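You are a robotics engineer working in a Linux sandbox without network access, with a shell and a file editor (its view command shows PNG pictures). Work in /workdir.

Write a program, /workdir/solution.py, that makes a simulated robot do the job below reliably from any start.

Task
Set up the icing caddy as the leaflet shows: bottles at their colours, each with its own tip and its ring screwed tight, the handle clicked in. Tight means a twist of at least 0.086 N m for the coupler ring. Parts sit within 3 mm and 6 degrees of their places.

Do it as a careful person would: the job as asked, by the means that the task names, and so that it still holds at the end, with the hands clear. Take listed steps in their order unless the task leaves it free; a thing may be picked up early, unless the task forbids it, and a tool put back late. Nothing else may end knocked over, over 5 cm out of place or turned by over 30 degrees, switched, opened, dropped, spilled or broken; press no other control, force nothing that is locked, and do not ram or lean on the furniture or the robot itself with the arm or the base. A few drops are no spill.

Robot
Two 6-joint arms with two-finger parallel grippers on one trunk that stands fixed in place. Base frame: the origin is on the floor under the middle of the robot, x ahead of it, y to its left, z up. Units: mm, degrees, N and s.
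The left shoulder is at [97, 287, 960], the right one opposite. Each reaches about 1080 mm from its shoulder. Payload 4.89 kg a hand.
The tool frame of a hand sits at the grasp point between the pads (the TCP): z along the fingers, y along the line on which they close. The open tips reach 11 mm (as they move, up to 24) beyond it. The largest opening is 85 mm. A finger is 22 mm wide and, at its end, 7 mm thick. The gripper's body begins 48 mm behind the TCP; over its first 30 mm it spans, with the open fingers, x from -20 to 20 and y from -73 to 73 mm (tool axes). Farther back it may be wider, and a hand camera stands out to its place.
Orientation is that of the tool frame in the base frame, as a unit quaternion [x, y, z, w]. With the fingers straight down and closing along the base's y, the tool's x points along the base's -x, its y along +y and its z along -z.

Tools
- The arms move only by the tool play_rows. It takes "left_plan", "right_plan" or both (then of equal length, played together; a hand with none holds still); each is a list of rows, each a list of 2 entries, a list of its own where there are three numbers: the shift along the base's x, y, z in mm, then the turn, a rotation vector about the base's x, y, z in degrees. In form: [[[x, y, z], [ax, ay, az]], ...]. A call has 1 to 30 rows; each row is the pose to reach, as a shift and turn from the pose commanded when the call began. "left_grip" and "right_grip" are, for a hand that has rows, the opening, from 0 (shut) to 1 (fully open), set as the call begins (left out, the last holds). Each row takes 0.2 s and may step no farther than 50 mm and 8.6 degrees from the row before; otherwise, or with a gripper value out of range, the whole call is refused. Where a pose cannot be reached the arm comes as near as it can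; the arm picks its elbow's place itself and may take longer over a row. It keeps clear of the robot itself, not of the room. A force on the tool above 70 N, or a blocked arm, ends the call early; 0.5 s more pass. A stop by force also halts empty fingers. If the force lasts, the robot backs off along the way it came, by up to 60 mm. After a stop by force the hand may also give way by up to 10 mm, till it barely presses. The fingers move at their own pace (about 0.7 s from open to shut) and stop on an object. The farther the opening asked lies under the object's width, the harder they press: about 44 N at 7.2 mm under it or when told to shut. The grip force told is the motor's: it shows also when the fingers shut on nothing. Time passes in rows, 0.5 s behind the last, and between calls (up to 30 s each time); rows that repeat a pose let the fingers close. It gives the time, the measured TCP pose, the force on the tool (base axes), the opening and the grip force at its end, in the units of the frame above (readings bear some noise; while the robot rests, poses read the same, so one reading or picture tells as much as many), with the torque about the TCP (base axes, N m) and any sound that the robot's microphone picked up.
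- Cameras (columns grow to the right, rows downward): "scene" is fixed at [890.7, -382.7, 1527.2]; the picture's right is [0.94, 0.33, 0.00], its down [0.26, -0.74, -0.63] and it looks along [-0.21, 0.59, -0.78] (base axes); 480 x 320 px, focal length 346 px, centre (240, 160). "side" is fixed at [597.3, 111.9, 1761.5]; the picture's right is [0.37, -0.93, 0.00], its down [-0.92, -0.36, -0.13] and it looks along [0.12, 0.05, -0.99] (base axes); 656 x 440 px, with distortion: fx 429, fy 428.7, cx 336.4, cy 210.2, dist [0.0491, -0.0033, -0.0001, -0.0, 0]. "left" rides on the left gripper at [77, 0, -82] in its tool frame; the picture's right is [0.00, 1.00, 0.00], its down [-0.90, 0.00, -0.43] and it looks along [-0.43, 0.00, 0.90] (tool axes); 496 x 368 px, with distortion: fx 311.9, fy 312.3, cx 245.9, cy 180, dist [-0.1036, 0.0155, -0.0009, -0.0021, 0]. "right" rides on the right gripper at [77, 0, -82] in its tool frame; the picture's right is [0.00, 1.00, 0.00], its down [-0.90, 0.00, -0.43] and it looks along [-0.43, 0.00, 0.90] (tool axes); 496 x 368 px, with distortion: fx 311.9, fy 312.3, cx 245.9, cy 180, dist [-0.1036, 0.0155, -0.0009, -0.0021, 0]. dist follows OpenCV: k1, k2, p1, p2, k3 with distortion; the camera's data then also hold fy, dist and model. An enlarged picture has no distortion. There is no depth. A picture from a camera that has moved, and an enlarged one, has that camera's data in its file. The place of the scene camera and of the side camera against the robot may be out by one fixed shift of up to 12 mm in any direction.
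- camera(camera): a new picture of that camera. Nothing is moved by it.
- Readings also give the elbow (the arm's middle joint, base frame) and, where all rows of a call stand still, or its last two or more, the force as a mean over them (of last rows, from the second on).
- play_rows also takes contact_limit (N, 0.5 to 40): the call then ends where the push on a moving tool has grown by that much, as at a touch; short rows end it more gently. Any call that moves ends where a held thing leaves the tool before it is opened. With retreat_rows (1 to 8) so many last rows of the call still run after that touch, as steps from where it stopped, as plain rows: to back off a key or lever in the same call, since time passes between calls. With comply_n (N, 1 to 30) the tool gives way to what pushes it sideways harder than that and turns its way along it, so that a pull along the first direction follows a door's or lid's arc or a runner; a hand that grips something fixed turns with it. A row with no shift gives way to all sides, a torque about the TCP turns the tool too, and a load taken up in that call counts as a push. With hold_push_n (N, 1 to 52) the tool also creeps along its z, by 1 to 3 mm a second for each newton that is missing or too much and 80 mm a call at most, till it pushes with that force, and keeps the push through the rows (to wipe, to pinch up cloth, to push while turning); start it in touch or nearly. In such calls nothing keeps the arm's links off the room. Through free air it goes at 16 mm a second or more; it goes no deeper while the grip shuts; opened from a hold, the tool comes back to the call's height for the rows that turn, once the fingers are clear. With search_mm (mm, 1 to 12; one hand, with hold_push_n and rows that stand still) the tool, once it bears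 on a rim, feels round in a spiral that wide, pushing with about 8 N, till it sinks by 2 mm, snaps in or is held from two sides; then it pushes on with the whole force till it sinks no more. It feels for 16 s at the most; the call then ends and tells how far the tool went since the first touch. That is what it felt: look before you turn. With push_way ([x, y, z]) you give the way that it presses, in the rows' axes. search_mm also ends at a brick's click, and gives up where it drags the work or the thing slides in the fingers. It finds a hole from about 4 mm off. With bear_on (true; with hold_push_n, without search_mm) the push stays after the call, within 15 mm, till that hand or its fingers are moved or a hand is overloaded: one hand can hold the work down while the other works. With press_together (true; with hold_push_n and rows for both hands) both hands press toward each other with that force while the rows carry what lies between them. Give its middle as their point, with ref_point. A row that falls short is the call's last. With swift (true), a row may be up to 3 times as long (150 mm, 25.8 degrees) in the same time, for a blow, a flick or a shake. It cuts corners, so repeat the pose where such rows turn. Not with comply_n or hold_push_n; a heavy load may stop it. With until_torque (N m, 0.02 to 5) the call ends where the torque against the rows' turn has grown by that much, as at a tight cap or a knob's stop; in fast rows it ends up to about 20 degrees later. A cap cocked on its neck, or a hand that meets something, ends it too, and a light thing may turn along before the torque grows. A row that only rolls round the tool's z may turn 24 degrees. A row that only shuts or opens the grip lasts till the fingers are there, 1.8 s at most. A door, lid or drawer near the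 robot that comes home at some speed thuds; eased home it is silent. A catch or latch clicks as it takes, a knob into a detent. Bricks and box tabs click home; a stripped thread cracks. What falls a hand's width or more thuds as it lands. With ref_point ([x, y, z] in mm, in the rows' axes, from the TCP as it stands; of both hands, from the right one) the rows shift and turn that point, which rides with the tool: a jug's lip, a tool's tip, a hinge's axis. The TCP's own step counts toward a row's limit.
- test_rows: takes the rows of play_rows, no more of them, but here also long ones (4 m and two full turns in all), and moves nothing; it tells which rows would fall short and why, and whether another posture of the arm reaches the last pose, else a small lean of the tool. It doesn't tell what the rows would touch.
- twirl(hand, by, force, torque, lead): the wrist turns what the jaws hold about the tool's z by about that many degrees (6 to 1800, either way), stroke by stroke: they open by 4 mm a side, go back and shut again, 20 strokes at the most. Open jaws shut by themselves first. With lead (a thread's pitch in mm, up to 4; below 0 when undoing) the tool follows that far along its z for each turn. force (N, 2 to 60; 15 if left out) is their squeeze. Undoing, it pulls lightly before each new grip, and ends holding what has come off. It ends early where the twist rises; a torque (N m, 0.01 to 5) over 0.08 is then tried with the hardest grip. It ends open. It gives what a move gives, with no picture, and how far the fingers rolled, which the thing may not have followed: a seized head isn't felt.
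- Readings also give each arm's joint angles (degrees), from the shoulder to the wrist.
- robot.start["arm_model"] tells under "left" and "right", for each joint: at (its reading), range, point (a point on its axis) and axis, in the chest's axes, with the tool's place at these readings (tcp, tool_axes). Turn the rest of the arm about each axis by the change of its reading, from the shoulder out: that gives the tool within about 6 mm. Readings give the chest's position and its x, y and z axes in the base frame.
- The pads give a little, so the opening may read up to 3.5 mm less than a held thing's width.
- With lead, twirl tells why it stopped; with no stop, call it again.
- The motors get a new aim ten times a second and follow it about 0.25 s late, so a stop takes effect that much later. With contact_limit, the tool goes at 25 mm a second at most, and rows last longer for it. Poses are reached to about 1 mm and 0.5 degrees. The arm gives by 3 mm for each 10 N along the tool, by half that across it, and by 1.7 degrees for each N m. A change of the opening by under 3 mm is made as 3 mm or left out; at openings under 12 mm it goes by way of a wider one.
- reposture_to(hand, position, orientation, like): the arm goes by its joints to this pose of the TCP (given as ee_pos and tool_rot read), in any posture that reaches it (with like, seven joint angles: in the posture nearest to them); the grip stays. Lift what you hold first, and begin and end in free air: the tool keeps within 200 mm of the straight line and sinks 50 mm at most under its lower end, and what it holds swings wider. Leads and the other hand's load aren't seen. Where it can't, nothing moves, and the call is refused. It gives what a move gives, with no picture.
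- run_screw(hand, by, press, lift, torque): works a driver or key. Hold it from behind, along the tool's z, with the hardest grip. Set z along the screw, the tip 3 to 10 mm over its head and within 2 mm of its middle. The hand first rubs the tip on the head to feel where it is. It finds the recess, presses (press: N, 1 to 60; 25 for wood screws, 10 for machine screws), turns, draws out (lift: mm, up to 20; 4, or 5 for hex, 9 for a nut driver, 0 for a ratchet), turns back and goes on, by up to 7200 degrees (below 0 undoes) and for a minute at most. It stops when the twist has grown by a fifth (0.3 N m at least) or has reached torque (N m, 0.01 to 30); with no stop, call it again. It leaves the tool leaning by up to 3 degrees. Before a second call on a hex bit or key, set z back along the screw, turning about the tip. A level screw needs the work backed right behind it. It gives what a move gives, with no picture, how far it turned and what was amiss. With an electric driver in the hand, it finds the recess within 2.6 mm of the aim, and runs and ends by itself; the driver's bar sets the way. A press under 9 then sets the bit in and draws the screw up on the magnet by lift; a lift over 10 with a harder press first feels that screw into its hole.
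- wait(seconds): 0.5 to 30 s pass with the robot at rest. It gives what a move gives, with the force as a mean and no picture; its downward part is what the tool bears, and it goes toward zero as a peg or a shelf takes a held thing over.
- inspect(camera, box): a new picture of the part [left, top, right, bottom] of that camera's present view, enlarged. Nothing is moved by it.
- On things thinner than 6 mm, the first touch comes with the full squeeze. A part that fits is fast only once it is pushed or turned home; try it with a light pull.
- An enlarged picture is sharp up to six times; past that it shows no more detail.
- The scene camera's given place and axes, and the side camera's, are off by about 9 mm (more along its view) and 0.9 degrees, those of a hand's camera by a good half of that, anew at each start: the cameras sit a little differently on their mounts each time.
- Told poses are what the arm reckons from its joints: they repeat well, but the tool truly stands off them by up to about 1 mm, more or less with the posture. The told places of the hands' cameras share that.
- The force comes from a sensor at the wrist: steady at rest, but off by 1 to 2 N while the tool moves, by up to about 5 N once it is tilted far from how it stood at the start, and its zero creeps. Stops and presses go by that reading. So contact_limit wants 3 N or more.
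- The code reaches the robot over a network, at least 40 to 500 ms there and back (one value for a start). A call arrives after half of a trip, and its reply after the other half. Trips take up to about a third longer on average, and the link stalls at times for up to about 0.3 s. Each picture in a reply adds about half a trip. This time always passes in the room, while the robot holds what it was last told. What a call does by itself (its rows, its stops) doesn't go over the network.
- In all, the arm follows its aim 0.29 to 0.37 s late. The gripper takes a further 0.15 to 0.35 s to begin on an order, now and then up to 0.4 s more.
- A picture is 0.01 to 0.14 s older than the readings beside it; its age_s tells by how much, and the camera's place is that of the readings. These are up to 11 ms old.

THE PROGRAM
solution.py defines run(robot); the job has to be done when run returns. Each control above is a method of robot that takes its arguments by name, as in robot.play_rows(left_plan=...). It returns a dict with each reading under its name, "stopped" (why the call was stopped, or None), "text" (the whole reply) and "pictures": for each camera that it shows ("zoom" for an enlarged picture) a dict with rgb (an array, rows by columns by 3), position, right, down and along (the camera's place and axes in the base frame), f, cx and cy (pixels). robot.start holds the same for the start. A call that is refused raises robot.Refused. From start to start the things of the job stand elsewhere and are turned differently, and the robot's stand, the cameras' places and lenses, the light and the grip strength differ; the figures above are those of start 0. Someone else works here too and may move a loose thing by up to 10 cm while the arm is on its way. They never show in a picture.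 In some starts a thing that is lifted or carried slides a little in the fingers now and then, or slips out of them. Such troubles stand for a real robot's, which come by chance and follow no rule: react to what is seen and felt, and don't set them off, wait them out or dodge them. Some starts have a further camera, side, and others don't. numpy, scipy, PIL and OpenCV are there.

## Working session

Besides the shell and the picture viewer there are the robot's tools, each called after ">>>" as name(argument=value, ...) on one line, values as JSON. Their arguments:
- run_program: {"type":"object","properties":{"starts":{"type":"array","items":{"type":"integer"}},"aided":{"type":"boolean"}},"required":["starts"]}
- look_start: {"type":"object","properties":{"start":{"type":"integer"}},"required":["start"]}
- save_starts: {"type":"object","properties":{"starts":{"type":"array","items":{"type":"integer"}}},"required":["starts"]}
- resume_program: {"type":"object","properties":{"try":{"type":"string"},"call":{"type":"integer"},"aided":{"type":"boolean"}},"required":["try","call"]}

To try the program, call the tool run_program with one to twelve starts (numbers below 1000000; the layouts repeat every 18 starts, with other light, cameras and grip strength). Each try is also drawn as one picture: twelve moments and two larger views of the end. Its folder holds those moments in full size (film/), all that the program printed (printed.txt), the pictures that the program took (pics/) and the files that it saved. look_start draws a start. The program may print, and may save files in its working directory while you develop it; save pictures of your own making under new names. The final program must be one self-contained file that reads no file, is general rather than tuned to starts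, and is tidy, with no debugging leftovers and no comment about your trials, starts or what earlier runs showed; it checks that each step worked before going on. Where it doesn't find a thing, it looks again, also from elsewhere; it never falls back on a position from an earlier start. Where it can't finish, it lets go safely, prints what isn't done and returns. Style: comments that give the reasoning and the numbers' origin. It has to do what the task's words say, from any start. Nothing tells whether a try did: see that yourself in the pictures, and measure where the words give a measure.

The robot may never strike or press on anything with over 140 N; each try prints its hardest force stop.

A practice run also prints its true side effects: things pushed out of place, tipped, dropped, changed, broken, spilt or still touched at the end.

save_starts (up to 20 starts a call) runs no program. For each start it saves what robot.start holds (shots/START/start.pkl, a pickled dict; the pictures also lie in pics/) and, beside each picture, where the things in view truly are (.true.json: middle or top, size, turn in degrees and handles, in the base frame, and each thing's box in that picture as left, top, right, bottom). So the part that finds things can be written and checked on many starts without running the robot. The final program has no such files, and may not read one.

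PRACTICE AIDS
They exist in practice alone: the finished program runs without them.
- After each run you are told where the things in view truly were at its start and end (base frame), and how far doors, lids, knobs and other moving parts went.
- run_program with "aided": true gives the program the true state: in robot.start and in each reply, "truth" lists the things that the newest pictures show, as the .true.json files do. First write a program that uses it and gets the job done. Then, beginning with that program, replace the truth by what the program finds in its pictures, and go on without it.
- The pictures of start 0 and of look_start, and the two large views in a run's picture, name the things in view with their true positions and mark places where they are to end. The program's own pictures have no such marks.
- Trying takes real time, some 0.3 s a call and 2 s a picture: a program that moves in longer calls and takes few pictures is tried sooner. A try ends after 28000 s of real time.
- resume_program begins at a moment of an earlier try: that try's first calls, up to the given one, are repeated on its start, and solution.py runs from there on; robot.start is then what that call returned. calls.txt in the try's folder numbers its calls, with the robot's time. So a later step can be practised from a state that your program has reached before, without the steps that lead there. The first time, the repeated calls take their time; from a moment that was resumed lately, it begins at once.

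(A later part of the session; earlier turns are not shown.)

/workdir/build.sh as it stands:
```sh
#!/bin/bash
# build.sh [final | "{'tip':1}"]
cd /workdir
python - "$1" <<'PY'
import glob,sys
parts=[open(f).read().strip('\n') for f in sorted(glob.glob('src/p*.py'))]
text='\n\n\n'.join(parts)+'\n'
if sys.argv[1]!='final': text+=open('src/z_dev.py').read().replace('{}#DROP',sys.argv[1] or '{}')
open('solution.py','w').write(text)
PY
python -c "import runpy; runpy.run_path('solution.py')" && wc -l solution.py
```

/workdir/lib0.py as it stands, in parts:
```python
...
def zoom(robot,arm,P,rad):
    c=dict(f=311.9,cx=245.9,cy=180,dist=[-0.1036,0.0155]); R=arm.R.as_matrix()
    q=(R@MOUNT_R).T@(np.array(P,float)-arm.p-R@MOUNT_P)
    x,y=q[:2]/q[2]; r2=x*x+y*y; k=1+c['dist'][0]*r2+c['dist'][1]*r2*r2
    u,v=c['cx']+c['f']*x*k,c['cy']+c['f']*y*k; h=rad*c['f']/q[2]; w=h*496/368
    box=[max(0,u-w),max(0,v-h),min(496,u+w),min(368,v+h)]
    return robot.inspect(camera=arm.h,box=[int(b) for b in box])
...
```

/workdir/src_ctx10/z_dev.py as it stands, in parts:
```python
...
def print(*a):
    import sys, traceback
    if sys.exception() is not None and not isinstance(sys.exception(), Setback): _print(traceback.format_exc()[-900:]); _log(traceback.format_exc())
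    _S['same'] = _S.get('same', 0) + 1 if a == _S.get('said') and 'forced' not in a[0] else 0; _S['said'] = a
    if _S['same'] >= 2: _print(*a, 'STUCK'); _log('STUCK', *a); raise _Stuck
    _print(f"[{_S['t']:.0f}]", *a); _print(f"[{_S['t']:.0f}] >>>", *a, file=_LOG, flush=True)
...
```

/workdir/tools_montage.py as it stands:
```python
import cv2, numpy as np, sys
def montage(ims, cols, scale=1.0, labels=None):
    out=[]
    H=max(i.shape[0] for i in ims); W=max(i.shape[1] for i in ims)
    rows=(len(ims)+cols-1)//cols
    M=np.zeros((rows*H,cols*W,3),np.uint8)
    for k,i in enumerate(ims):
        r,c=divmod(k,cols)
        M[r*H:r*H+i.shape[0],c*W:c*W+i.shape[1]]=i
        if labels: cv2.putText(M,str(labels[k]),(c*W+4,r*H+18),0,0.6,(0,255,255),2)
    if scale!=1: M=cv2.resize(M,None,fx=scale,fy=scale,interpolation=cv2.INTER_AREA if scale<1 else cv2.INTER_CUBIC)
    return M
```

```bash
cd /workdir && cat src/p1_shapes.py; sed -n 1,43p src/p2_view.py
```

```text
"""Sets up the icing caddy as its leaflet shows: bottles, tips, rings, handle.

Everything is found with the cameras on the hands, which are first calibrated on the fingers and on
the caddy. Each thing has a measured model: its colours tell roughly where it is, its edges exactly.
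The left arm does the work; the right one only hands over parts that the left can't take well.
Each step is checked by sight or touch. After a setback, such as a slip or a thing that was moved,
the bench is surveyed again and the work goes on with the leaflet's first step that isn't complete.

Units are mm, degrees and N.
"""

import collections
import contextlib
import copy
import itertools

import cv2
import numpy as np
from scipy import ndimage
from scipy.spatial.distance import cdist
from scipy.spatial.transform import Rotation

X, Y, Z = np.eye(3)


# ---------------------------------------------------------------------------------------------
# Poses, as 4 x 4 matrices
# ---------------------------------------------------------------------------------------------

def unit(v):
    v = np.asarray(v, float)
    return v / np.maximum(np.linalg.norm(v, axis=-1, keepdims=True), 1e-9)


def frame(axes=np.eye(3), at=(0, 0, 0)):
    pose = np.eye(4)
    pose[:3, :3], pose[:3, 3] = axes, at
    return pose


def shift(*by):
    return frame(at=np.ravel(by))


def turn(axis, degrees, about=(0, 0, 0)):
    axes = Rotation.from_rotvec(unit(axis) * degrees, degrees=True).as_matrix()
    return frame(axes, about - axes @ about)


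def inverse(pose):
    return frame(pose[:3, :3].T, -pose[:3, :3].T @ pose[:3, 3])


def carry(pose, points):
    """Points given in the pose's own frame, in the frame that the pose is given in."""
    return np.asarray(points, float) @ pose[:3, :3].T + pose[:3, 3]


def rotation_vector(pose):
    return Rotation.from_matrix(pose[:3, :3]).as_rotvec(degrees=True)


def angle_between(a, b):
    return np.degrees(np.arccos(np.clip(np.sum(unit(a) * unit(b), -1), -1, 1)))


def wrap(degrees, period=360):
    return (degrees + period / 2) % period - period / 2


def lattice(*ranges):
    """Every combination of one value from each range, a row each."""
    return np.stack(np.meshgrid(*ranges, indexing="ij"), -1).reshape(-1, len(ranges)).astype(float)


# ---------------------------------------------------------------------------------------------
# Shapes. A solid tells how far points are from it (for clearance and for what hides what) and
# which edges a camera at `eye` may see of it, as points with tangents.
# ---------------------------------------------------------------------------------------------

def line(a, b, pitch):
    """Points along an edge; its very ends are left out, where other edges meet it."""
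    a, b = np.asarray(a, float), np.asarray(b, float)
    n = max(1, int(np.linalg.norm(b - a) / pitch))
    share = (np.arange(n) + 1) / (n + 1)
    return a + share[:, None] * (b - a), np.tile(unit(b - a), (n, 1))


def circle(centre, radius, pitch):
    angle = np.linspace(0, 2 * np.pi, max(10, int(2 * np.pi * radius / pitch)), endpoint=False)
    out = np.c_[np.cos(angle), np.sin(angle), 0 * angle]
    return centre + radius * out, np.cross(Z, out)


def rectangle(centre, half_u, half_v, pitch):
    corners = [np.add(centre, np.multiply(half_u, i) + np.multiply(half_v, j))
               for i, j in ((-1, -1), (1, -1), (1, 1), (-1, 1))]
    return [line(corners[k - 1], corners[k], pitch) for k in range(4)]


def flanks(a, b, radius, eye, pitch):
    """Both outlines of a round bar from a to b."""
    points, tangents = line(a, b, pitch)
    side = radius * unit(np.cross(tangents, eye - points))
    return [(points + side, tangents), (points - side, tangents)] if radius else [(points, tangents)]


class Block:
    def __init__(self, centre, size, rounding=0.0):
        self.centre, self.rounding = np.array(centre, float), rounding
        self.half = np.array(size) / 2 - rounding

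    def distance(self, points):
        q = np.abs(points - self.centre) - self.half
        return np.linalg.norm(np.maximum(q, 0), axis=-1) + np.minimum(q.max(-1), 0) - self.rounding

    def edges(self, eye, pitch):
        corners = lattice((-1, 1), (-1, 1), (-1, 1))
        return [edge for a, b in itertools.combinations(corners, 2) if np.sum(a != b) == 1
                for edge in flanks(self.centre + a * self.half, self.centre + b * self.half,
                                   self.rounding, eye, pitch)]


class Sheet(Block):
    """A block of which only the upper face is real; the depth stands for whatever props it up."""

    def edges(self, eye, pitch):
        return rectangle(self.centre + self.half * Z, self.half * X, self.half * Y, pitch)


class Bar:
    def __init__(self, a, b, radius):
        self.a, self.b, self.radius = np.array(a, float), np.array(b, float), radius

    def distance(self, points):
        along = self.b - self.a
        share = np.clip((points - self.a) @ along / (along @ along), 0, 1)
        return np.linalg.norm(points - self.a - share[..., None] * along, axis=-1) - self.radius

    def edges(self, eye, pitch):
        return flanks(self.a, self.b, self.radius, eye, pitch)


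class Lathe:
    """A profile of (radius, height) pairs turned about an axis; `rims` are its sharp circles."""

    def __init__(self, profile, rims, pose=np.eye(4)):
        self.profile, self.rims, self.pose = np.array(profile, float), rims, pose
        self.back = inverse(pose)

    def distance(self, points):
        local = carry(self.back, points)
        r, z = np.hypot(local[..., 0], local[..., 1]), local[..., 2]
        nearest, inside = np.full(r.shape, np.inf), np.zeros(r.shape, bool)
        for (r0, z0), (r1, z1) in zip(self.profile, self.profile[1:]):
            dr, dz = r1 - r0, z1 - z0
            share = np.clip(((r - r0) * dr + (z - z0) * dz) / (dr * dr + dz * dz), 0, 1)
            nearest = np.minimum(nearest, (r - r0 - share * dr) ** 2 + (z - z0 - share * dz) ** 2)
            if dz:
                inside ^= ((z0 > z) != (z1 > z)) & (r < r0 + (z - z0) * dr / dz)
        return np.where(inside, -1, 1) * np.sqrt(nearest)

    def edges(self, eye, pitch):
        eye = carry(self.back, eye)
        found = [circle(z * Z, r, pitch) for r, z in self.profile[list(self.rims)]]
        for (r0, z0), (r1, z1) in zip(self.profile, self.profile[1:]):
            if z1 - z0 < 3:
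                continue
            # A cone's outline lies where its normal is square to the line of sight.
            cosine = (r0 + (r1 - r0) / (z1 - z0) * (eye[2] - z0)) / max(np.hypot(*eye[:2]), 1e-6)
            if abs(cosine) < 0.9:
                for angle in np.arctan2(eye[1], eye[0]) + np.arccos(cosine) * np.array([-1, 1]):
                    out = np.array([np.cos(angle), np.sin(angle), 0])
                    found.append(line(r0 * out + z0 * Z, r1 * out + z1 * Z, pitch))
        return [(carry(self.pose, p), t @ self.pose[:3, :3].T) for p, t in found]


class Shape:
    """Solids, drawn edges (`marks`) and, as `bounds`, the corners of a box round it all."""

    def __init__(self, solids, low, high, pitch, marks=()):
        self.solids, self.pitch, self.marks = solids, pitch, list(marks)
        self.box = Block(np.add(low, high) / 2, np.subtract(high, low))
        self.bounds = lattice(*zip(low, high))

    def distance(self, points, exact_within=25):
        """Farther off than `exact_within`, the distance to the box will do and is much cheaper."""
        result = self.box.distance(points)
        near = result < exact_within
        if near.any() and self.solids:
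            result[near] = np.min([solid.distance(points[near]) for solid in self.solids], 0)
        return result

    def edges(self, eye):
        found = self.marks + [edge for solid in self.solids for edge in solid.edges(eye, self.pitch)]
        return np.vstack([p for p, _ in found]), np.vstack([t for _, t in found])


# The parts' dimensions, measured in enlarged pictures. Each frame's origin is under the part's middle.
POCKET_X = {"pink": 66.0, "green": 0.0, "blue": -66.0}  # caddy: x along it, y to the colour labels
CADDY_TOP, POCKET_FLOOR, LABEL_Y = 40.0, 12.0, 33.0
LEG_X, LEG_DEPTH = 113.0, 20.0      # the handle's legs and the caddy's holes for them
GRIP_Z, REST_FLOOR = 140.0, 4.0     # the wooden grip over the legs' ends; the ends in the rest
NECK_TOP, TIP_HEIGHT, RACK_TOP = 82.0, 34.0, 10.0
BODY_WIDTH, NECK_WIDTH, RING_WIDTH, TIP_WIDTH = 41.0, 25.0, 33.8, 17.5  # where the fingers take them
RING_STARTS, RING_HOME = 75.0, 69.0  # the ring's lower edge on the bottle: two turns apart
THREAD_PITCH = 3.0
TIP_OF = {"pink": "silver", "green": "gold", "blue": "black"}  # the leaflet's step 3

CADDY = Shape(
    [Block((0, 0, 22), (260, 84, 35))], (-130, -42, 0), (130, 42, 40), 5,
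    [edge for x in POCKET_X.values()
     for edge in rectangle((x, LABEL_Y, 40.3), 20.1 * X, 6.6 * Y, 3)
     + rectangle((x, 42.1, 22.8), 20.2 * X, 9.9 * Z, 4)])
CADDY_OPENINGS = Shape(  # too faint to fit the caddy by, but not to be taken for a part
    [], (-130, -42, 0), (130, 42, 40), 4,
    [edge for x in POCKET_X.values() for edge in rectangle((x, 0, CADDY_TOP), 23 * X, 23 * Y, 4)]
    + [circle((x, 0, CADDY_TOP), 5, 3) for x in (-LEG_X, LEG_X)])
BOTTLE = Shape(
    [Block((0, 0, 30.2), (41.2, 41.2, 60.4), 2.5),
     Lathe([(0, 55), (19.5, 55), (19.5, 60.6), (12.7, 68), (12.5, 81.7), (7.8, 81.7), (5.8, 91.3),
            (0, 91.3)], (2, 4, 6))],
    (-21, -21, 0), (21, 21, 91), 3)
RING = Shape(
    [Lathe([(13.4, 0), (17, 0), (17, 15.5), (15.6, 17.1), (9.75, 17.1), (9.75, 14), (13.4, 14),
            (13.4, 0)], (0, 1, 3, 4))],
    (-17, -17, 0), (17, 17, 17), 2.5)
NOSES = {"silver": 2.0, "gold": 5.7, "black": 4.0}  # each tip's radius at its narrow end
TIPS = {name: Shape(
    [Lathe([(0, 0), (8.2, 0), (11.25, 0), (11.25, 1), (9.2, 1), (8.15, 12.8), (nose, 34.2), (0, 34.2)],
           (1, 2, 3, 4, 6))],
    (-11, -11, 0), (11, 11, 34), 2) for name, nose in NOSES.items()}
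RACK = Shape(
    [Block((0, 0, 5), (150, 47.4, 10), 2.3)]
    + [Lathe([(0, 9), (6.6, 9), (4.5, 22), (0, 22)], (2,), shift(x, 0, 0)) for x in (-50, 0, 50)],
    (-75, -24, 0), (75, 24, 22), 4)
REST = Shape([Block((0, 0, 16.5), (270.4, 50.4, 33))], (-135, -25, 0), (135, 25, 34), 6)
LEAFLET = Shape([Sheet((0, 0, -20), (421, 300, 40))], (-210, -150, -40), (210, 150, 0), 10)
LEAFLET_STANCE = shift(0, 0, 4) @ turn(X, 60.2) @ shift(0, 150, 0)  # it leans back from its lower edge
HANDLE = Shape(
    [Lathe([(0, -50), (9.5, -50), (10.9, -48), (10.9, 48), (9.5, 50), (0, 50)], (1, 4),
           shift(0, 0, GRIP_Z) @ turn(Y, 90)),
     Bar((-97, 0, GRIP_Z), (97, 0, GRIP_Z), 4)]
    + [Bar((s * x0, 0, z0), (s * x1, 0, z1), 4) for s in (-1, 1)
       for x0, z0, x1, z1 in ((LEG_X, 4, LEG_X, 123), (LEG_X, 123, 108, 135), (108, 135, 97, GRIP_Z))],
    (-118, -11, 0), (118, 11, 151), 5,
    [circle((x, 0, 1.7), 3.3, 1) for x in (-LEG_X, LEG_X)])  # the legs' round ends, as seen from above
GRIP_RIMS = Shape([Lathe([(0, 49), (9.5, 49), (9.5, 50), (0, 50)], (2,), shift(0, 0, GRIP_Z) @ turn(Y, angle))
                   for angle in (-90, 90)], (-50, -10, 130), (50, 10, 150), 1)
FEET = Shape([Bar((x, 0, 3), (x, 0, 21), 4) for x in (-LEG_X, LEG_X)], (-118, -4, 0), (118, 4, 25), 1,
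             HANDLE.marks)
SPOT = Shape([], -np.ones(3), np.ones(3), 1)  # just a place to look at


def resting(shape, attitude):
    """The shape turned as in that pose, its middle over the origin and its lowest point on the ground."""
    pose = frame(attitude[:3, :3]) @ shift(-shape.box.centre)
    outline = carry(pose, shape.edges(carry(inverse(pose), 1e5 * Y))[0])
    return shift(0, 0, -outline[:, 2].min()) @ pose


def fallen_tip(shape):
    """A fallen tip lies on its flange and on its nose, or on its waist if that touches first."""
    flange, waist, nose = shape.solids[0].profile[[3, 5, 6]]
    slope = min((flange[0] - r) / (z - flange[1]) for r, z in (waist, nose))
    return resting(shape, turn(Y, 90 + np.degrees(np.arctan(slope))))


LYING = {BOTTLE: resting(BOTTLE, turn(Y, 90)), RING: resting(RING, turn(Y, 90)),
         **{shape: fallen_tip(shape) for shape in TIPS.values()}}
RING_FLIPPED = resting(RING, turn(Y, 180))


class Thing:
    """A shape at a pose."""

    def __init__(self, name, shape, pose):
        self.name, self.shape, self.pose = name, shape, pose

    @property
    def middle(self):
        return carry(self.pose, self.shape.box.centre)

    @property
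    def points(self):
        """Points along its edges, which stand for it where its distance from something is wanted."""
        return carry(self.pose, self.shape.edges(1000 * X)[0])

    @property
    def tilt(self):
        return angle_between(self.pose[:3, 2], Z)

    def at(self, pose):
        return Thing(self.name, self.shape, pose)

    def distance(self, points, exact_within=25):
        return self.shape.distance(carry(inverse(self.pose), points), exact_within)



# ---------------------------------------------------------------------------------------------
# The hand and its camera (tool frame)
# ---------------------------------------------------------------------------------------------

# From the robot's description: the camera's place, and how far it looks from the tool's z to the fingers.
CAMERA_TILT = 25.5
NOMINAL_MOUNT = shift(77, 0, -82) @ turn(Y, -CAMERA_TILT) @ turn(Z, 90)


def finger_reach(opening):
    """How far the fingers' ends lie beyond the TCP, felt on a flat top; they swing forward as they shut."""
    return np.interp(opening, (0, 20, 34, 45, 60, 85), (23.8, 24.1, 23.1, 21.8, 19.0, 10.8))


def finger_parts(opening):
    """Corners of each finger's pad, of the metal behind it and of its links."""
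    inner, end = opening / 2, finger_reach(opening)
    pad = lattice((-11, 11), (inner, inner + 7), (end - 38, end))
    back = lattice((-8, 8), (inner + 7, inner + 14), (end - 40, end - 8))
    links = np.vstack([lattice((-19, 19), (inner + 1, inner + 16), (end - 37,)),
                       lattice((-15, 15), (inner + 32,), (end - 44,)),
                       lattice((-19, 19), (8, 68), (-72,))])
    return [part * (1, side, 1) for part in (pad, back, links) for side in (-1, 1)]


def pad_edges(side):
    """The clear edges of a fully open finger's pad: of its light flank and of its dark face."""
    corners = np.array([(10.1, 50.0, -26), (10.1, 50.0, 9.1), (10.1, 43.1, 9.1), (10.1, 44.8, -26),
                        (10.1, 44.8, 9.1), (5.0, 43.1, 12.0), (-11.7, 43.1, 12.0), (-11.7, 43.1, -24)])
    corners *= (1, side, 1)
    return [line(corners[a], corners[b], 1.2) for a, b in ((0, 1), (1, 2), (3, 4), (5, 6), (6, 7))]


OPEN_PADS = Thing("pads", Shape([], (0, 0, 0), (0, 0, 0), 1, pad_edges(-1) + pad_edges(1)), np.eye(4))


class Eye:
    """What is learnt about one hand's camera: how it sits, and the bench's grey in its pictures."""

    def __init__(self):
        self.mount, self.grey, self.calibrated = NOMINAL_MOUNT, None, False
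```

```bash
cd /workdir && sed -n '/^def finger_gauge/,$p' src/p2_view.py; cat src/p4_arm.py
```

```text
def finger_gauge(views):
    """A picture of the open fingers alone, in the tool's frame: the room blurs away in the median."""
    alone = dict(views[0].picture, rgb=np.median([view.rgb for view in views], 0))
    return View(alone, np.eye(4), None, views[0].eye)


def calibrate_on_fingers(views):
    """Shifts the camera's mount till the pads are where the pictures show them."""
    pads, gauge, eye = OPEN_PADS, finger_gauge(views), views[0].eye
    offsets = lattice(*[np.arange(-18, 18.1, 1.5)] * 3)  # thrice the error that the mount may have
    seen = pads.at(shift(offsets[np.argmax(matches(pads, [gauge], (), offsets, slack=0.8))]))
    seen = fit(seen, [gauge], SLIDE + RISE, reach=1.5)
    eye.mount, eye.calibrated = inverse(seen.pose) @ eye.mount, True
    return match(pads, [gauge])


def calibrate_on_thing(thing, views, gauge_views, others=()):
    """Solves for the whole mount and an upright thing's pose together; returns the thing.

    The pads fix where the camera is; the thing, seen from well-turned poses, fixes how it is turned.
    """
    pads, gauge, ways = OPEN_PADS, finger_gauge(gauge_views), SWIVEL + RISE
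    for within in np.geomspace(4, 0.6, 9):
        on_pads = edge_equations(pads, gauge, ways, ANY_WAY, (), min(within, 1))
        on_pads[:, :len(ways)] = 0
        step = solve_robustly(np.vstack(
            [on_pads] + [edge_equations(thing, view, ways, ANY_WAY, others, within) for view in views]))
        thing = thing.at(nudge(thing.pose, ways, step[:len(ways)], thing.middle))
        gauge.eye.mount = gauge.eye.mount @ nudge(np.eye(4), ANY_WAY, step[len(ways):], 0 * Z)
    return thing



# ---------------------------------------------------------------------------------------------
# The arms
# ---------------------------------------------------------------------------------------------

class Setback(Exception):
    """A step didn't go as planned. It is tried again after a fresh look at the bench."""


# Link lengths, from the joint positions in robot.start["arm_model"].
UPPER_ARM, FOREARM, WRIST_ASIDE, WRIST_LINK, WRIST_TO_TCP = 425.0, 392.2, 134.0, 100.0, 242.0
LONGEST_SPAN = 814.5   # shoulder to wrist, with the elbow still bent by 9 degrees
SPIN_LIMIT = 168.0     # the last joint ends at 175 degrees either way
OPEN = 85.0
DOWN = turn(Y, 180)    # fingers straight down, the camera on the robot's side
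PARKED = {"left": shift(480, 350, 1080) @ DOWN, "right": shift(400, -450, 1080) @ DOWN}  # off the bench


def hand_balls(opening):
    """Balls (x, y, z, radius) that fill the hand; those away from the pads include a margin."""
    y, end = opening / 2, finger_reach(opening)
    finger = np.vstack([
        lattice((-10, 0, 10), (y + 1, y + 6.5), (end - 1,), (1,)),
        lattice((-7, 0, 7), (y + 3.75,), end - np.array([5, 13, 22, 32]), (4,)),
        lattice((0,), (y + 7.5,), end - np.array([16, 26, 36]), (6.5,)),
        lattice((-10, 10), (y + 10,), (end - 46,), (10,)),
        lattice((0,), (y + 22,), (end - 48,), (12,)),
        lattice((0,), (y / 2 + 36,), (end / 2 - 58,), (17,)),
        lattice((0,), (18, 50), (-72,), (24,))])
    body = lattice((0,), (0,), (-112, -155, -198), (45,))
    return np.vstack([finger, finger * (1, -1, 1, 1), body,
                      [(-38, 0, -103, 24), (55, 0, -118, 20), (81, 0, -101, 27)]])  # plug, camera


class Posture:
    """Where the joints are, elbow up, for each of a stack of tool poses."""
    RADII = np.array([55] * 7 + [45] * 4 + [55])  # of the balls that fill wrist, forearm and elbow

    def __init__(self, arm, tools):
        x, z = tools[:, :3, 0], tools[:, :3, 2]
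        centre = tools[:, :3, 3] - WRIST_TO_TCP * z
        flat = (centre - arm.shoulder)[:, :2]
        self.pan = np.arctan2(flat[:, 1], flat[:, 0]) + arm.sign * np.arcsin(
            np.minimum(WRIST_ASIDE / np.linalg.norm(flat, axis=1), 1))
        self.out = np.c_[np.cos(self.pan), np.sin(self.pan), 0 * self.pan]
        left = np.cross(Z, self.out)
        link, aside = unit(np.cross(z, left)), arm.sign * left
        corner = centre - WRIST_LINK * link
        wrist = corner + WRIST_ASIDE * aside
        self.span = np.linalg.norm(wrist - arm.shoulder, axis=1)
        along = np.minimum((self.span + (UPPER_ARM ** 2 - FOREARM ** 2) / self.span) / 2, UPPER_ARM)
        straight = unit(wrist - arm.shoulder)
        elbow = (arm.shoulder + along[:, None] * straight
                 + np.sqrt(UPPER_ARM ** 2 - along ** 2)[:, None] * np.cross(straight, left))
        self.spin = np.degrees(np.arctan2((np.cross(x, link) * z).sum(1), -(x * link).sum(1)))
        # With the tool nearly along the elbow's axis, the wrist would have to flip.
        self.sound = (abs(self.spin) < SPIN_LIMIT) & (abs((z * left).sum(1)) < 0.88) & (self.span > 330)
        # The wrist's housings stand out past their joints, by up to 70 mm at the rims of their caps.
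        caps = [centre - 20 * z, corner - 30 * link, wrist + 12 * aside]
        self.balls = np.stack([centre, centre + 25 * link, corner, corner - 15 * aside] + caps
                              + [wrist + share * (elbow - wrist) for share in (0.2, 0.4, 0.6, 0.8, 1)], 1)


def between(a, b, step=45.0, twist=None):
    """Poses from a (left out) to b, at most `step` mm and 6 degrees apart.

    That keeps inside a row's limits of 50 mm and 8.6 degrees. The turn is split into a tilt and a
    `twist` about the vertical, so what is upright at both ends stays upright on the way.
    """
    if twist is None:
        twist = rotation_vector(b @ inverse(a))[2]
    tilt, way = rotation_vector(turn(Z, -twist) @ b @ inverse(a)), (b - a)[:3, 3]
    count = int(max(np.linalg.norm(way) / step, np.hypot(twist, np.linalg.norm(tilt)) / 6)) + 1
    shares = np.arange(1, count + 1)[:, None] / count
    turns = (Rotation.from_rotvec(shares * twist * Z, degrees=True)
             * Rotation.from_rotvec(shares * tilt, degrees=True)).as_matrix()
    return [frame(axes @ a[:3, :3], a[:3, 3] + share * way) for axes, share in zip(turns, shares)]


class Arm:
    """One arm's moves and readings, and the pictures of its hand."""

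    def __init__(self, robot, side):
        self.robot, self.side, self.sign = robot, side, 1 if side == "left" else -1
        self.shoulder = np.add(robot.start["chest position"], robot.start["arm_model"][side]["point"][0])
        self.lens, self.eye = robot.start["pictures"][side], Eye()
        idle = PARKED["right" if side == "left" else "left"][:3, 3]
        self.other_hand = Bar(idle + 60 * Z, idle + 400 * Z, 120)
        self.load = None  # what the fingers hold, posed in the tool's frame
        self.barred = []  # tool poses on the way down to which the arm met something
        self.read(robot.start)

    def read(self, reply):
        """Takes over a reply's readings; returns why its call was stopped, or None."""
        self.pose = frame(Rotation.from_quat(reply[self.side + "_tool_rot"]).as_matrix(),
                          reply[self.side + "_ee_pos"])
        self.opening, self.squeeze = reply[self.side + "_grip_width"], reply[self.side + "_grasp_force"]
        self.force, self.torque = (np.array(reply[f"{self.side}_wrist_{key}"]) for key in ("force", "torque"))
        self.heard, self.time = "heard" in reply["text"], reply["time_s"]
        return reply["stopped"]

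    @property
    def held(self):
        return self.load.at(self.pose @ self.load.pose)

    def play(self, poses, opening=None, step=45.0, **how):
        """Takes the tool through the poses; returns why it was stopped, or None."""
        poses = [pose for a, b in zip([self.pose, *poses], poses) for pose in between(a, b, step)]
        if opening is not None:
            how[self.side + "_grip"] = float(np.clip(opening / OPEN, 0, 1))
        for first in range(0, len(poses), 28):  # a call takes 30 rows; 28 stay under half a turn
            how[self.side + "_plan"] = [
                [(pose - self.pose)[:3, 3].tolist(), rotation_vector(pose @ inverse(self.pose)).tolist()]
                for pose in poses[first:first + 28]]
            stopped = self.read(self.robot.play_rows(**how))
            if stopped:
                return stopped
        return None

    def go(self, poses, opening=None, step=45.0, within=3.0):
        """A move through free air that has to end within so many mm of its last pose."""
        goal = poses[-1]
        for _ in range(3):
            stopped = self.play([*poses, goal, goal], opening, step)  # the repeats let the arm settle
            if stopped:
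                raise Setback(f"the {self.side} arm was stopped: {stopped}")
            miss = max(np.linalg.norm((goal - self.pose)[:3, 3]),
                       2 * np.linalg.norm(rotation_vector(goal @ inverse(self.pose))))
            if miss < within:
                return
            poses, opening = [], None
        if miss > 4:
            raise Setback(f"the {self.side} arm fell short of its aim")

    def feel(self, goal, newtons, step=4.0):
        """A slow move that ends at the first touch; tells whether there was one."""
        return bool(self.play([goal], step=step, contact_limit=newtons))

    def nudge(self, motion):
        """A small motion from the pose last commanded, which adds to a push that is already on."""
        row = [(motion @ self.pose - self.pose)[:3, 3].tolist(), rotation_vector(motion).tolist()]
        return self.read(self.robot.play_rows(**{self.side + "_plan": [row] * 4}))

    def grip(self, opening):
        self.read(self.robot.play_rows(**{self.side + "_plan": [[[0, 0, 0], [0, 0, 0]]],
                                          self.side + "_grip": float(np.clip(opening / OPEN, 0, 1))}))

    def picture(self, close_on=None, margin=12.0):
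        """A view from this hand: the whole one, or one enlarged round a thing."""
        if close_on is None:
            picture = self.robot.camera(camera=self.side)["pictures"][self.side]
        else:
            wide = View(self.lens, self.pose, self.opening, self.eye)
            pixels = wide.project(carry(close_on.pose, close_on.shape.bounds)).clip(0, wide.size)
            needed = np.ptp(pixels, axis=0) + 2 * margin * wide.pixels_per_mm(close_on.middle)
            size = wide.size * np.clip((needed / wide.size).max(), 1 / 6, 1)  # sharp up to six times
            low = np.clip((pixels.min(0) + pixels.max(0) - size) / 2, 0, wide.size - size)
            box = np.r_[low, low + size].astype(int).tolist()
            picture = self.robot.inspect(camera=self.side, box=box)["pictures"]["zoom"]
        # The picture's axes tell the tool's turn more finely than the rounded quaternion does.
        axes = Rotation.from_matrix(np.c_[picture["right"], picture["down"], picture["along"]]).as_matrix()
        return View(picture, frame(axes @ NOMINAL_MOUNT[:3, :3].T, self.pose[:3, 3]), self.opening, self.eye)
```

```bash
cd /workdir && ./build.sh final && cp solution.py sol_052.py && rm -rf src_ctx10 && cp -r src src_ctx10 && awk 'length>110' solution.py | wc -l; python - <<'E'
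import glob,re,collections
takes=collections.Counter(); slips=collections.Counter(); runs=0; order=collections.Counter()
for f in sorted(glob.glob('runs/*/log.txt')):
    last=None; n=0
    for l in open(f):
        m=re.search(r'TAKE (?:\w+ )?(bottle|tip|ring|handle)',l)
        if m: last=m.group(1); takes[last]+=1; n+=1
        if '>>>' in l and ('left the tool' in l or 'slipped' in l): slips[last]+=1; order[n]+=1; 
        if '>>>' in l and last=='handle' and 'Setback' in l and 'forced' not in l: print(f,l.strip()[:140])
print(takes,slips,sorted(order.items()))
E
grep -h "handle" runs/*/printed.txt | grep -i setback | cut -c1-120 | sed 's/^\[[0-9]*\] //' | sort | uniq -c
```

```text
2176 solution.py
0
runs/017_start1/log.txt [1330] >>> Setback: the handle didn't go into its place.
runs/017_start1/log.txt [1379] >>> Setback: the rest isn't in sight.
runs/017_start1/log.txt [1420] >>> Setback: the rest isn't in sight.
runs/017_start1/log.txt [1459] >>> Setback: the rest isn't in sight.
runs/017_start1/log.txt [1498] >>> Setback: the rest isn't in sight.
runs/017_start1/log.txt [1539] >>> Setback: the rest isn't in sight.
runs/017_start1/log.txt [1578] >>> Setback: the handle isn't in sight.
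runs/017_start1/log.txt [1621] >>> Setback: the rest isn't in sight.
runs/017_start1/log.txt [1661] >>> Setback: the rest isn't in sight.
runs/017_start1/log.txt [1700] >>> Setback: the rest isn't in sight.
runs/019_start10/log.txt [1527] >>> Setback: the handle isn't where it was.
runs/030_start416/log.txt [1782] >>> Setback: the handle didn't go into its place.
runs/031_start210/log.txt [208] >>> Setback: The truth value of an array with more than one element is ambiguous. Use a.any() or a.all().
runs/031_start210/log.txt [436] >>> Setback: The truth value of an array with more than one element is ambiguous. Use a.any() or a.all().
runs/031_start210/log.txt [763] >>> Setback: The truth value of an array with more than one element is ambiguous. Use a.any() or a.all().
runs/031_start210/log.txt [1082] >>> Setback: The truth value of an array with more than one element is ambiguous. Use a.any() or a.all().
runs/031_start210/log.txt [1355] >>> Setback: the handle isn't in sight.
runs/031_start210/log.txt [1506] >>> Setback: the handle isn't in sight.
runs/031_start413/log.txt [217] >>> Setback: The truth value of an array with more than one element is ambiguous. Use a.any() or a.all().
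runs/031_start413/log.txt [505] >>> Setback: the handle isn't in sight.
runs/031_start413/log.txt [663] >>> Setback: the handle isn't in sight.
runs/031_start416/log.txt [209] >>> Setback: The truth value of an array with more than one element is ambiguous. Use a.any() or a.all().
runs/031_start416/log.txt [437] >>> Setback: The truth value of an array with more than one element is ambiguous. Use a.any() or a.all().
runs/031_start416/log.txt [774] >>> Setback: The truth value of an array with more than one element is ambiguous. Use a.any() or a.all().
runs/031_start416/log.txt [1016] >>> Setback: The truth value of an array with more than one element is ambiguous. Use a.any() or a.all().
runs/031_start416/log.txt [1243] >>> Setback: The truth value of an array with more than one element is ambiguous. Use a.any() or a.all().
runs/031_start416/log.txt [1551] >>> Setback: The truth value of an array with more than one element is ambiguous. Use a.any() or a.all().
runs/031_start416/log.txt [1797] >>> Setback: the handle isn't in sight.
runs/031_start416/log.txt [1935] >>> Setback: the handle isn't in sight.
runs/031_start77/log.txt [203] >>> Setback: The truth value of an array with more than one element is ambiguous. Use a.any() or a.all().
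runs/031_start77/log.txt [421] >>> Setback: The truth value of an array with more than one element is ambiguous. Use a.any() or a.all().
runs/031_start77/log.txt [692] >>> Setback: the handle isn't in sight.
runs/031_start77/log.txt [838] >>> Setback: the handle isn't in sight.
runs/031_start78/log.txt [214] >>> Setback: The truth value of an array with more than one element is ambiguous. Use a.any() or a.all().
runs/031_start78/log.txt [474] >>> Setback: The truth value of an array with more than one element is ambiguous. Use a.any() or a.all().
runs/031_start78/log.txt [738] >>> Setback: the handle isn't in sight.
runs/031_start78/log.txt [894] >>> Setback: the handle isn't in sight.
runs/031_start83/log.txt [212] >>> Setback: The truth value of an array with more than one element is ambiguous. Use a.any() or a.all().
runs/031_start83/log.txt [513] >>> Setback: the handle isn't in sight.
runs/031_start83/log.txt [668] >>> Setback: the handle isn't in sight.
Counter({'tip': 454, 'bottle': 368, 'ring': 223, 'handle': 91}) Counter({'tip': 22, 'bottle': 13, 'ring': 9}) [(1, 5), (2, 4), (3, 3), (4, 2), (5, 1), (6, 4), (7, 2), (8, 3), (9, 8), (10, 7), (11, 1), (14, 1), (15, 2), (17, 1)]
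      1 Setback: the handle didn't click in.
      2 Setback: the handle didn't go into its place.
     13 Setback: the handle isn't in sight.
      6 Setback: the handle isn't in sight. STUCK
      1 Setback: the handle isn't where it was.
```

>>> run_program(starts=[522,523,524,525,526,527])

```text
start 522: the program ran to its end; ended at 1342 s after 575 calls; force stops 0; side effects: none; picture: runs/052_start522/film.png
truly, at the start (base frame, mm): pink icing bottle middle [739.0, 322.0, 785.0], turned -54.0 degrees; silver icing tip middle [941.0, -16.0, 767.0], turned -35.0 degrees; green icing bottle middle [731.0, 402.0, 785.0], turned -45.0 degrees; gold icing tip middle [884.0, -117.0, 757.0], turned 41.0 degrees; blue icing bottle middle [954.0, 318.0, 785.0], turned -95.0 degrees; black icing tip middle [971.0, 83.0, 747.0], turned -106.0 degrees; coupler ring middle [672.0, -6.0, 748.0], turned -88.0 degrees; coupler ring middle [707.0, 48.0, 748.0], turned -90.0 degrees; coupler ring middle [704.0, -101.0, 748.0], turned 177.0 degrees; caddy handle middle [863.0, 487.0, 819.0], turned 1.0 degrees; glass storage jar middle [419.0, 661.0, 1030.0], turned 9.0 degrees; lid middle [419.0, 661.0, 1115.0], turned 9.0 degrees
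truly, at the end (base frame, mm): pink icing bottle middle [836.0, 265.0, 797.0], turned -89.0 degrees; silver icing tip middle [836.0, 265.0, 851.0], turned -82.0 degrees; green icing bottle middle [835.0, 199.0, 797.0], turned -179.0 degrees; gold icing tip middle [835.0, 199.0, 851.0], turned 88.0 degrees; blue icing bottle middle [835.0, 133.0, 797.0], turned -89.0 degrees; black icing tip middle [835.0, 133.0, 851.0], turned -60.0 degrees; coupler ring middle [836.0, 265.0, 830.0], turned -137.0 degrees; coupler ring middle [835.0, 199.0, 830.0], turned -142.0 degrees; coupler ring middle [835.0, 133.0, 830.0], turned -128.0 degrees; caddy handle middle [836.0, 200.0, 836.0], turned -90.0 degrees; lid middle [419.0, 661.0, 1115.0], turned 9.0 degrees; glass storage jar middle [419.0, 661.0, 1030.0], turned 9.0 degrees
The ring on the blue bottle is tight, at 0.16 N m.
The ring on the pink bottle is tight, at 0.16 N m.
The ring on the green bottle is tight, at 0.18 N m.
The caddy is set up.

start 523: the program ran to its end; ended at 1319 s after 582 calls; force stops 0; side effects: none; picture: runs/052_start523/film.png
truly, at the start (base frame, mm): pink icing bottle middle [846.0, 372.0, 785.0], turned 104.0 degrees; silver icing tip middle [973.0, 75.0, 757.0], turned 96.0 degrees; green icing bottle middle [747.0, 357.0, 785.0], turned -132.0 degrees; gold icing tip middle [1017.0, -40.0, 757.0], turned -146.0 degrees; blue icing bottle middle [946.0, 310.0, 785.0], turned 79.0 degrees; black icing tip middle [925.0, 161.0, 757.0], turned -38.0 degrees; coupler ring middle [785.0, 7.0, 748.0], turned -118.0 degrees; coupler ring middle [704.0, 29.0, 748.0], turned -10.0 degrees; coupler ring middle [667.0, -81.0, 748.0], turned -114.0 degrees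; caddy handle middle [824.0, 447.0, 819.0], turned 2.0 degrees; glass storage jar middle [419.0, 661.0, 1030.0], turned 9.0 degrees; lid middle [419.0, 661.0, 1115.0], turned 9.0 degrees; tape spool middle [808.0, -372.0, 825.0], turned 155.0 degrees; empty core middle [808.0, -372.0, 824.0], turned 108.0 degrees; nozzle stand middle [856.0, -25.0, 751.0], turned -90.0 degrees; wide tape dispenser middle [776.0, -389.0, 797.0], turned -90.0 degrees
truly, at the end (base frame, mm): pink icing bottle middle [837.0, 267.0, 797.0], turned 1.0 degrees; silver icing tip middle [837.0, 267.0, 851.0], turned 80.0 degrees; green icing bottle middle [837.0, 201.0, 797.0], turned -180.0 degrees; gold icing tip middle [837.0, 201.0, 851.0], turned 170.0 degrees; blue icing bottle middle [836.0, 135.0, 797.0], turned 91.0 degrees; black icing tip middle [837.0, 135.0, 851.0], turned 96.0 degrees; coupler ring middle [837.0, 201.0, 830.0], turned 160.0 degrees; coupler ring middle [837.0, 267.0, 830.0], turned 43.0 degrees; coupler ring middle [836.0, 135.0, 830.0], turned -135.0 degrees; caddy handle middle [837.0, 201.0, 836.0], turned -90.0 degrees; lid middle [419.0, 661.0, 1115.0], turned 9.0 degrees; glass storage jar middle [419.0, 661.0, 1030.0], turned 9.0 degrees
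The ring on the blue bottle is tight, at 0.21 N m.
The ring on the pink bottle is tight, at 0.19 N m.
The ring on the green bottle is tight, at 0.18 N m.
The caddy is set up.

start 524: the program ran to its end; ended at 2055 s after 848 calls; force stops 0; side effects: none; picture: runs/052_start524/film.png
truly, at the start (base frame, mm): pink icing bottle middle [766.0, 373.0, 785.0], turned -60.0 degrees; silver icing tip middle [728.0, 66.0, 757.0], turned -107.0 degrees; green icing bottle middle [788.0, 476.0, 785.0], turned -70.0 degrees; gold icing tip middle [982.0, -26.0, 748.0], turned 51.0 degrees; blue icing bottle middle [982.0, 451.0, 785.0], turned -63.0 degrees; black icing tip middle [945.0, 100.0, 767.0], turned 155.0 degrees; coupler ring middle [758.0, 248.0, 748.0], turned 155.0 degrees; coupler ring middle [754.0, 170.0, 748.0], turned 175.0 degrees; coupler ring middle [793.0, 3.0, 748.0], turned -142.0 degrees; caddy handle middle [867.0, 579.0, 819.0], turned -5.0 degrees; lid middle [469.0, 761.0, 1115.0], turned 9.0 degrees; glass storage jar middle [469.0, 761.0, 1030.0], turned 9.0 degrees
truly, at the end (base frame, mm): pink icing bottle middle [886.0, 366.0, 797.0], turned -90.0 degrees; silver icing tip middle [887.0, 366.0, 851.0], turned -161.0 degrees; green icing bottle middle [886.0, 300.0, 797.0], turned 0.0 degrees; gold icing tip middle [886.0, 300.0, 851.0], turned 86.0 degrees; blue icing bottle middle [886.0, 234.0, 797.0], turned -90.0 degrees; black icing tip middle [886.0, 234.0, 851.0], turned -175.0 degrees; coupler ring middle [886.0, 366.0, 830.0], turned 145.0 degrees; coupler ring middle [886.0, 300.0, 830.0], turned 122.0 degrees; coupler ring middle [886.0, 234.0, 830.0], turned 167.0 degrees; caddy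 handle middle [886.0, 300.0, 836.0], turned -90.0 degrees; lid middle [469.0, 761.0, 1115.0], turned 9.0 degrees; glass storage jar middle [469.0, 761.0, 1030.0], turned 9.0 degrees
Setback: the left arm was stopped: stopped in row 5 (left hand): the held thing left the tool; the commanded pose is now the measured one.
Setback: the left arm was stopped: stopped in row 4 (left hand): the held thing left the tool; the commanded pose is now the measured one.
Setback: the left arm was stopped: stopped in row 7 (left hand): the held thing left the tool; the commanded pose is now the measured one.
Setback: the gold tip slipped out of the fingers.
The ring on the blue bottle is tight, at 0.16 N m.
The ring on the pink bottle is tight, at 0.18 N m.
The ring on the green bottle is tight, at 0.19 N m.
The caddy is set up.

start 525: the program ran to its end; ended at 1251 s after 560 calls; force stops 0; side effects: none; picture: runs/052_start525/film.png
truly, at the start (base frame, mm): pink icing bottle middle [825.0, 374.0, 785.0], turned -2.0 degrees; silver icing tip middle [987.0, -42.0, 767.0], turned -86.0 degrees; green icing bottle middle [823.0, 201.0, 785.0], turned -173.0 degrees; gold icing tip middle [921.0, -132.0, 757.0], turned -44.0 degrees; blue icing bottle middle [965.0, 385.0, 785.0], turned -48.0 degrees; black icing tip middle [983.0, 8.0, 767.0], turned -86.0 degrees; coupler ring middle [846.0, 73.0, 748.0], turned -100.0 degrees; coupler ring middle [882.0, -21.0, 748.0], turned -72.0 degrees; coupler ring middle [781.0, -80.0, 748.0], turned -165.0 degrees; caddy handle middle [966.0, 473.0, 819.0], turned 2.0 degrees; glass storage jar middle [519.0, 661.0, 1030.0], turned 9.0 degrees; golden syrup bottle middle [378.0, 633.0, 1031.0], turned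 -1.0 degrees
truly, at the end (base frame, mm): pink icing bottle middle [936.0, 266.0, 797.0], turned -90.0 degrees; silver icing tip middle [936.0, 266.0, 851.0], turned -70.0 degrees; green icing bottle middle [936.0, 200.0, 797.0], turned 90.0 degrees; gold icing tip middle [936.0, 200.0, 851.0], turned -33.0 degrees; blue icing bottle middle [935.0, 134.0, 797.0], turned -90.0 degrees; black icing tip middle [936.0, 134.0, 851.0], turned -65.0 degrees; coupler ring middle [936.0, 266.0, 830.0], turned -108.0 degrees; coupler ring middle [935.0, 134.0, 830.0], turned -46.0 degrees; coupler ring middle [936.0, 200.0, 830.0], turned -97.0 degrees; caddy handle middle [936.0, 200.0, 836.0], turned -90.0 degrees; golden syrup bottle middle [378.0, 633.0, 1031.0], turned -1.0 degrees; glass storage jar middle [519.0, 661.0, 1030.0], turned 9.0 degrees
The ring on the blue bottle is tight, at 0.17 N m.
The ring on the pink bottle is tight, at 0.16 N m.
The ring on the green bottle is tight, at 0.21 N m.
The caddy is set up.

start 526: the program ran to its end; ended at 1659 s after 756 calls; force stops 0; side effects: none; picture: runs/052_start526/film.png
truly, at the start (base frame, mm): pink icing bottle middle [859.0, 442.0, 785.0], turned -115.0 degrees; silver icing tip middle [844.0, 25.0, 767.0], turned -93.0 degrees; green icing bottle middle [678.0, 342.0, 785.0], turned 125.0 degrees; gold icing tip middle [928.0, 12.0, 757.0], turned 25.0 degrees; blue icing bottle middle [1030.0, 441.0, 785.0], turned 154.0 degrees; black icing tip middle [908.0, 180.0, 757.0], turned 11.0 degrees; coupler ring middle [686.0, 122.0, 748.0], turned -82.0 degrees; coupler ring middle [742.0, 33.0, 748.0], turned 21.0 degrees; coupler ring middle [666.0, -23.0, 748.0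], turned 56.0 degrees; caddy handle middle [809.0, 531.0, 819.0], turned 5.0 degrees; glass storage jar middle [419.0, 711.0, 1030.0], turned 9.0 degrees; lid middle [419.0, 711.0, 1115.0], turned 9.0 degrees; handle rest middle [809.0, 531.0, 757.0], turned -85.0 degrees; golden syrup bottle middle [278.0, 683.0, 1031.0], turned -1.0 degrees; icing caddy middle [836.0, 250.0, 760.0], turned -90.0 degrees; tape spool middle [808.0, -322.0, 825.0], turned 155.0 degrees
truly, at the end (base frame, mm): pink icing bottle middle [835.0, 317.0, 797.0], turned -180.0 degrees; silver icing tip middle [835.0, 317.0, 851.0], turned -165.0 degrees; green icing bottle middle [834.0, 251.0, 797.0], turned 0.0 degrees; gold icing tip middle [834.0, 251.0, 851.0], turned 28.0 degrees; blue icing bottle middle [834.0, 185.0, 797.0], turned 90.0 degrees; black icing tip middle [834.0, 185.0, 851.0], turned -56.0 degrees; coupler ring middle [834.0, 185.0, 830.0], turned -105.0 degrees; coupler ring middle [834.0, 251.0, 830.0], turned -16.0 degrees; coupler ring middle [835.0, 317.0, 830.0], turned 124.0 degrees; caddy handle middle [834.0, 251.0, 836.0], turned -90.0 degrees; lid middle [419.0, 711.0, 1115.0], turned 9.0 degrees; glass storage jar middle [419.0, 711.0, 1030.0], turned 9.0 degrees; golden syrup bottle middle [278.0, 683.0, 1031.0], turned -1.0 degrees
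Setback: the blue bottle didn't go into its place.
Setback: the left arm was stopped: stopped in row 4 (left hand): the held thing left the tool; the commanded pose is now the measured one.
Setback: the left arm was stopped: stopped in row 8 (left hand): the held thing left the tool; the commanded pose is now the measured one.
The ring on the blue bottle is tight, at 0.23 N m.
The ring on the pink bottle is tight, at 0.19 N m.
The ring on the green bottle is tight, at 0.19 N m.
The caddy is set up.

start 527: the program ran to its end; ended at 1204 s after 543 calls; force stops 0; side effects: none; picture: runs/052_start527/film.png
truly, at the start (base frame, mm): pink icing bottle middle [807.0, 484.0, 785.0], turned 42.0 degrees; silver icing tip middle [749.0, 48.0, 757.0], turned -153.0 degrees; green icing bottle middle [684.0, 376.0, 785.0], turned 145.0 degrees; gold icing tip middle [790.0, -43.0, 757.0], turned 152.0 degrees; blue icing bottle middle [894.0, 499.0, 785.0], turned -106.0 degrees; black icing tip middle [783.0, 103.0, 757.0], turned -53.0 degrees; coupler ring middle [741.0, 193.0, 748.0], turned 96.0 degrees; coupler ring middle [661.0, 166.0, 748.0], turned -53.0 degrees; coupler ring middle [736.0, -13.0, 748.0], turned 96.0 degrees; caddy handle middle [834.0, 584.0, 819.0], turned 5.0 degrees; glass storage jar middle [419.0, 761.0, 1030.0], turned 9.0 degrees; nozzle stand middle [856.0, 75.0, 751.0], turned -90.0 degrees; handle rest middle [834.0, 584.0, 757.0], turned -85.0 degrees; tape spool middle [808.0, -272.0, 825.0], turned 155.0 degrees; empty core middle [808.0, -272.0, 824.0], turned 108.0 degrees
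truly, at the end (base frame, mm): pink icing bottle middle [836.0, 366.0, 797.0], turned 0.0 degrees; silver icing tip middle [836.0, 366.0, 851.0], turned -122.0 degrees; green icing bottle middle [835.0, 300.0, 797.0], turned -89.0 degrees; gold icing tip middle [835.0, 300.0, 851.0], turned -148.0 degrees; blue icing bottle middle [835.0, 235.0, 797.0], turned -179.0 degrees; black icing tip middle [835.0, 235.0, 851.0], turned -67.0 degrees; coupler ring middle [835.0, 300.0, 830.0], turned 164.0 degrees; coupler ring middle [835.0, 235.0, 830.0], turned -74.0 degrees; coupler ring middle [836.0, 366.0, 830.0], turned 150.0 degrees; caddy handle middle [835.0, 300.0, 836.0], turned -90.0 degrees; glass storage jar middle [419.0, 761.0, 1030.0], turned 9.0 degrees
Setback: the fingers didn't close on the silver tip.
The ring on the blue bottle is tight, at 0.18 N m.
The ring on the pink bottle is tight, at 0.18 N m.
The ring on the green bottle is tight, at 0.20 N m.
The caddy is set up.
```

```bash
cd /workdir; grep -n "inspect\|camera" runs/052_start526/calls.txt | awk '{printf "%s:%s:%s ",$2,substr($4,1,1),""} END{print ""}' | cut -c1-900; ls runs/052_start526/pics/*.png | xargs -n1 basename | sed -n 26,62p | tr '\n' ' '
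```

```text
10.4:c: 14.0:c: 17.7:c: 20.5:c: 23.4:c: 25.9:c: 28.7:c: 36.8:c: 43.5:c: 72.4:i: 76.9:i: 85.7:i: 90.4:i: 100.4:i: 105.1:i: 113.2:i: 117.7:i: 126.4:i: 130.3:i: 139.7:i: 144.2:i: 151.1:i: 170.9:i: 171.3:i: 181.4:i: 185.2:i: 185.5:i: 195.6:i: 199.3:i: 199.7:i: 209.7:i: 213.5:i: 213.8:i: 223.8:i: 227.5:i: 227.9:i: 237.9:i: 241.7:i: 242.1:i: 252.2:i: 260.3:i: 282.4:c: 286.1:c: 289.7:c: 292.6:c: 295.4:c: 297.9:c: 300.8:c: 306.7:c: 313.1:c: 339.7:i: 344.4:i: 352.7:i: 357.2:i: 366.0:i: 370.7:i: 377.9:i: 382.4:i: 390.2:i: 394.1:i: 402.4:i: 406.8:i: 413.6:i: 433.3:i: 433.6:i: 451.1:i: 451.4:i: 457.5:i: 477.4:i: 477.7:i: 495.5:i: 495.9:i: 500.5:i: 521.4:i: 521.7:i: 539.2:i: 539.6:i: 546.2:i: 566.2:c: 570.0:c: 573.6:c: 576.5:c: 579.4:c: 581.8:c: 584.6:c: 591.9:c: 598.5:c: 617.0:i: 621.5:i: 630.2:i: 634.8:i: 643.9:i: 648.6:i: 656.6:i: 661.1:i: 668.2:i: 672.0:i: 680.6:i: 685.0:i: 692.3:i: 707.9:i: 708.
060_zoom.png 071_zoom.png 072_zoom.png 080_zoom.png 083_zoom.png 084_zoom.png 092_zoom.png 095_zoom.png 096_zoom.png 104_zoom.png 107_zoom.png 108_zoom.png 116_zoom.png 120_zoom.png 121_zoom.png 128_zoom.png 132_zoom.png 133_zoom.png 140_zoom.png 144_zoom.png 156_left.png 159_left.png 161_left.png 163_left.png 165_left.png 167_left.png 169_left.png 172_left.png 174_left.png 177_zoom.png 179_zoom.png 181_zoom.png 183_zoom.png 186_zoom.png 188_zoom.png 190_zoom.png 192_zoom.png 
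```

```bash
cd /workdir && python - <<'E'
import cv2,glob
from tools_montage import montage
p='runs/052_start526/pics/'
ims=[cv2.resize(cv2.imread(p+f'{n:03d}_zoom.png'),(496,368)) for n in (60,71,72,80,83,144)]
fs=sorted(glob.glob(p+'*zoom.png')); later=[f for f in fs if int(f.split('/')[-1][:3])>200][:9]
print(later)
cv2.imwrite('v/a.png',montage(ims,3))
E
```

```text
['runs/052_start526/pics/201_zoom.png', 'runs/052_start526/pics/204_zoom.png', 'runs/052_start526/pics/213_zoom.png', 'runs/052_start526/pics/214_zoom.png', 'runs/052_start526/pics/224_zoom.png', 'runs/052_start526/pics/225_zoom.png', 'runs/052_start526/pics/227_zoom.png', 'runs/052_start526/pics/239_zoom.png', 'runs/052_start526/pics/240_zoom.png']
```

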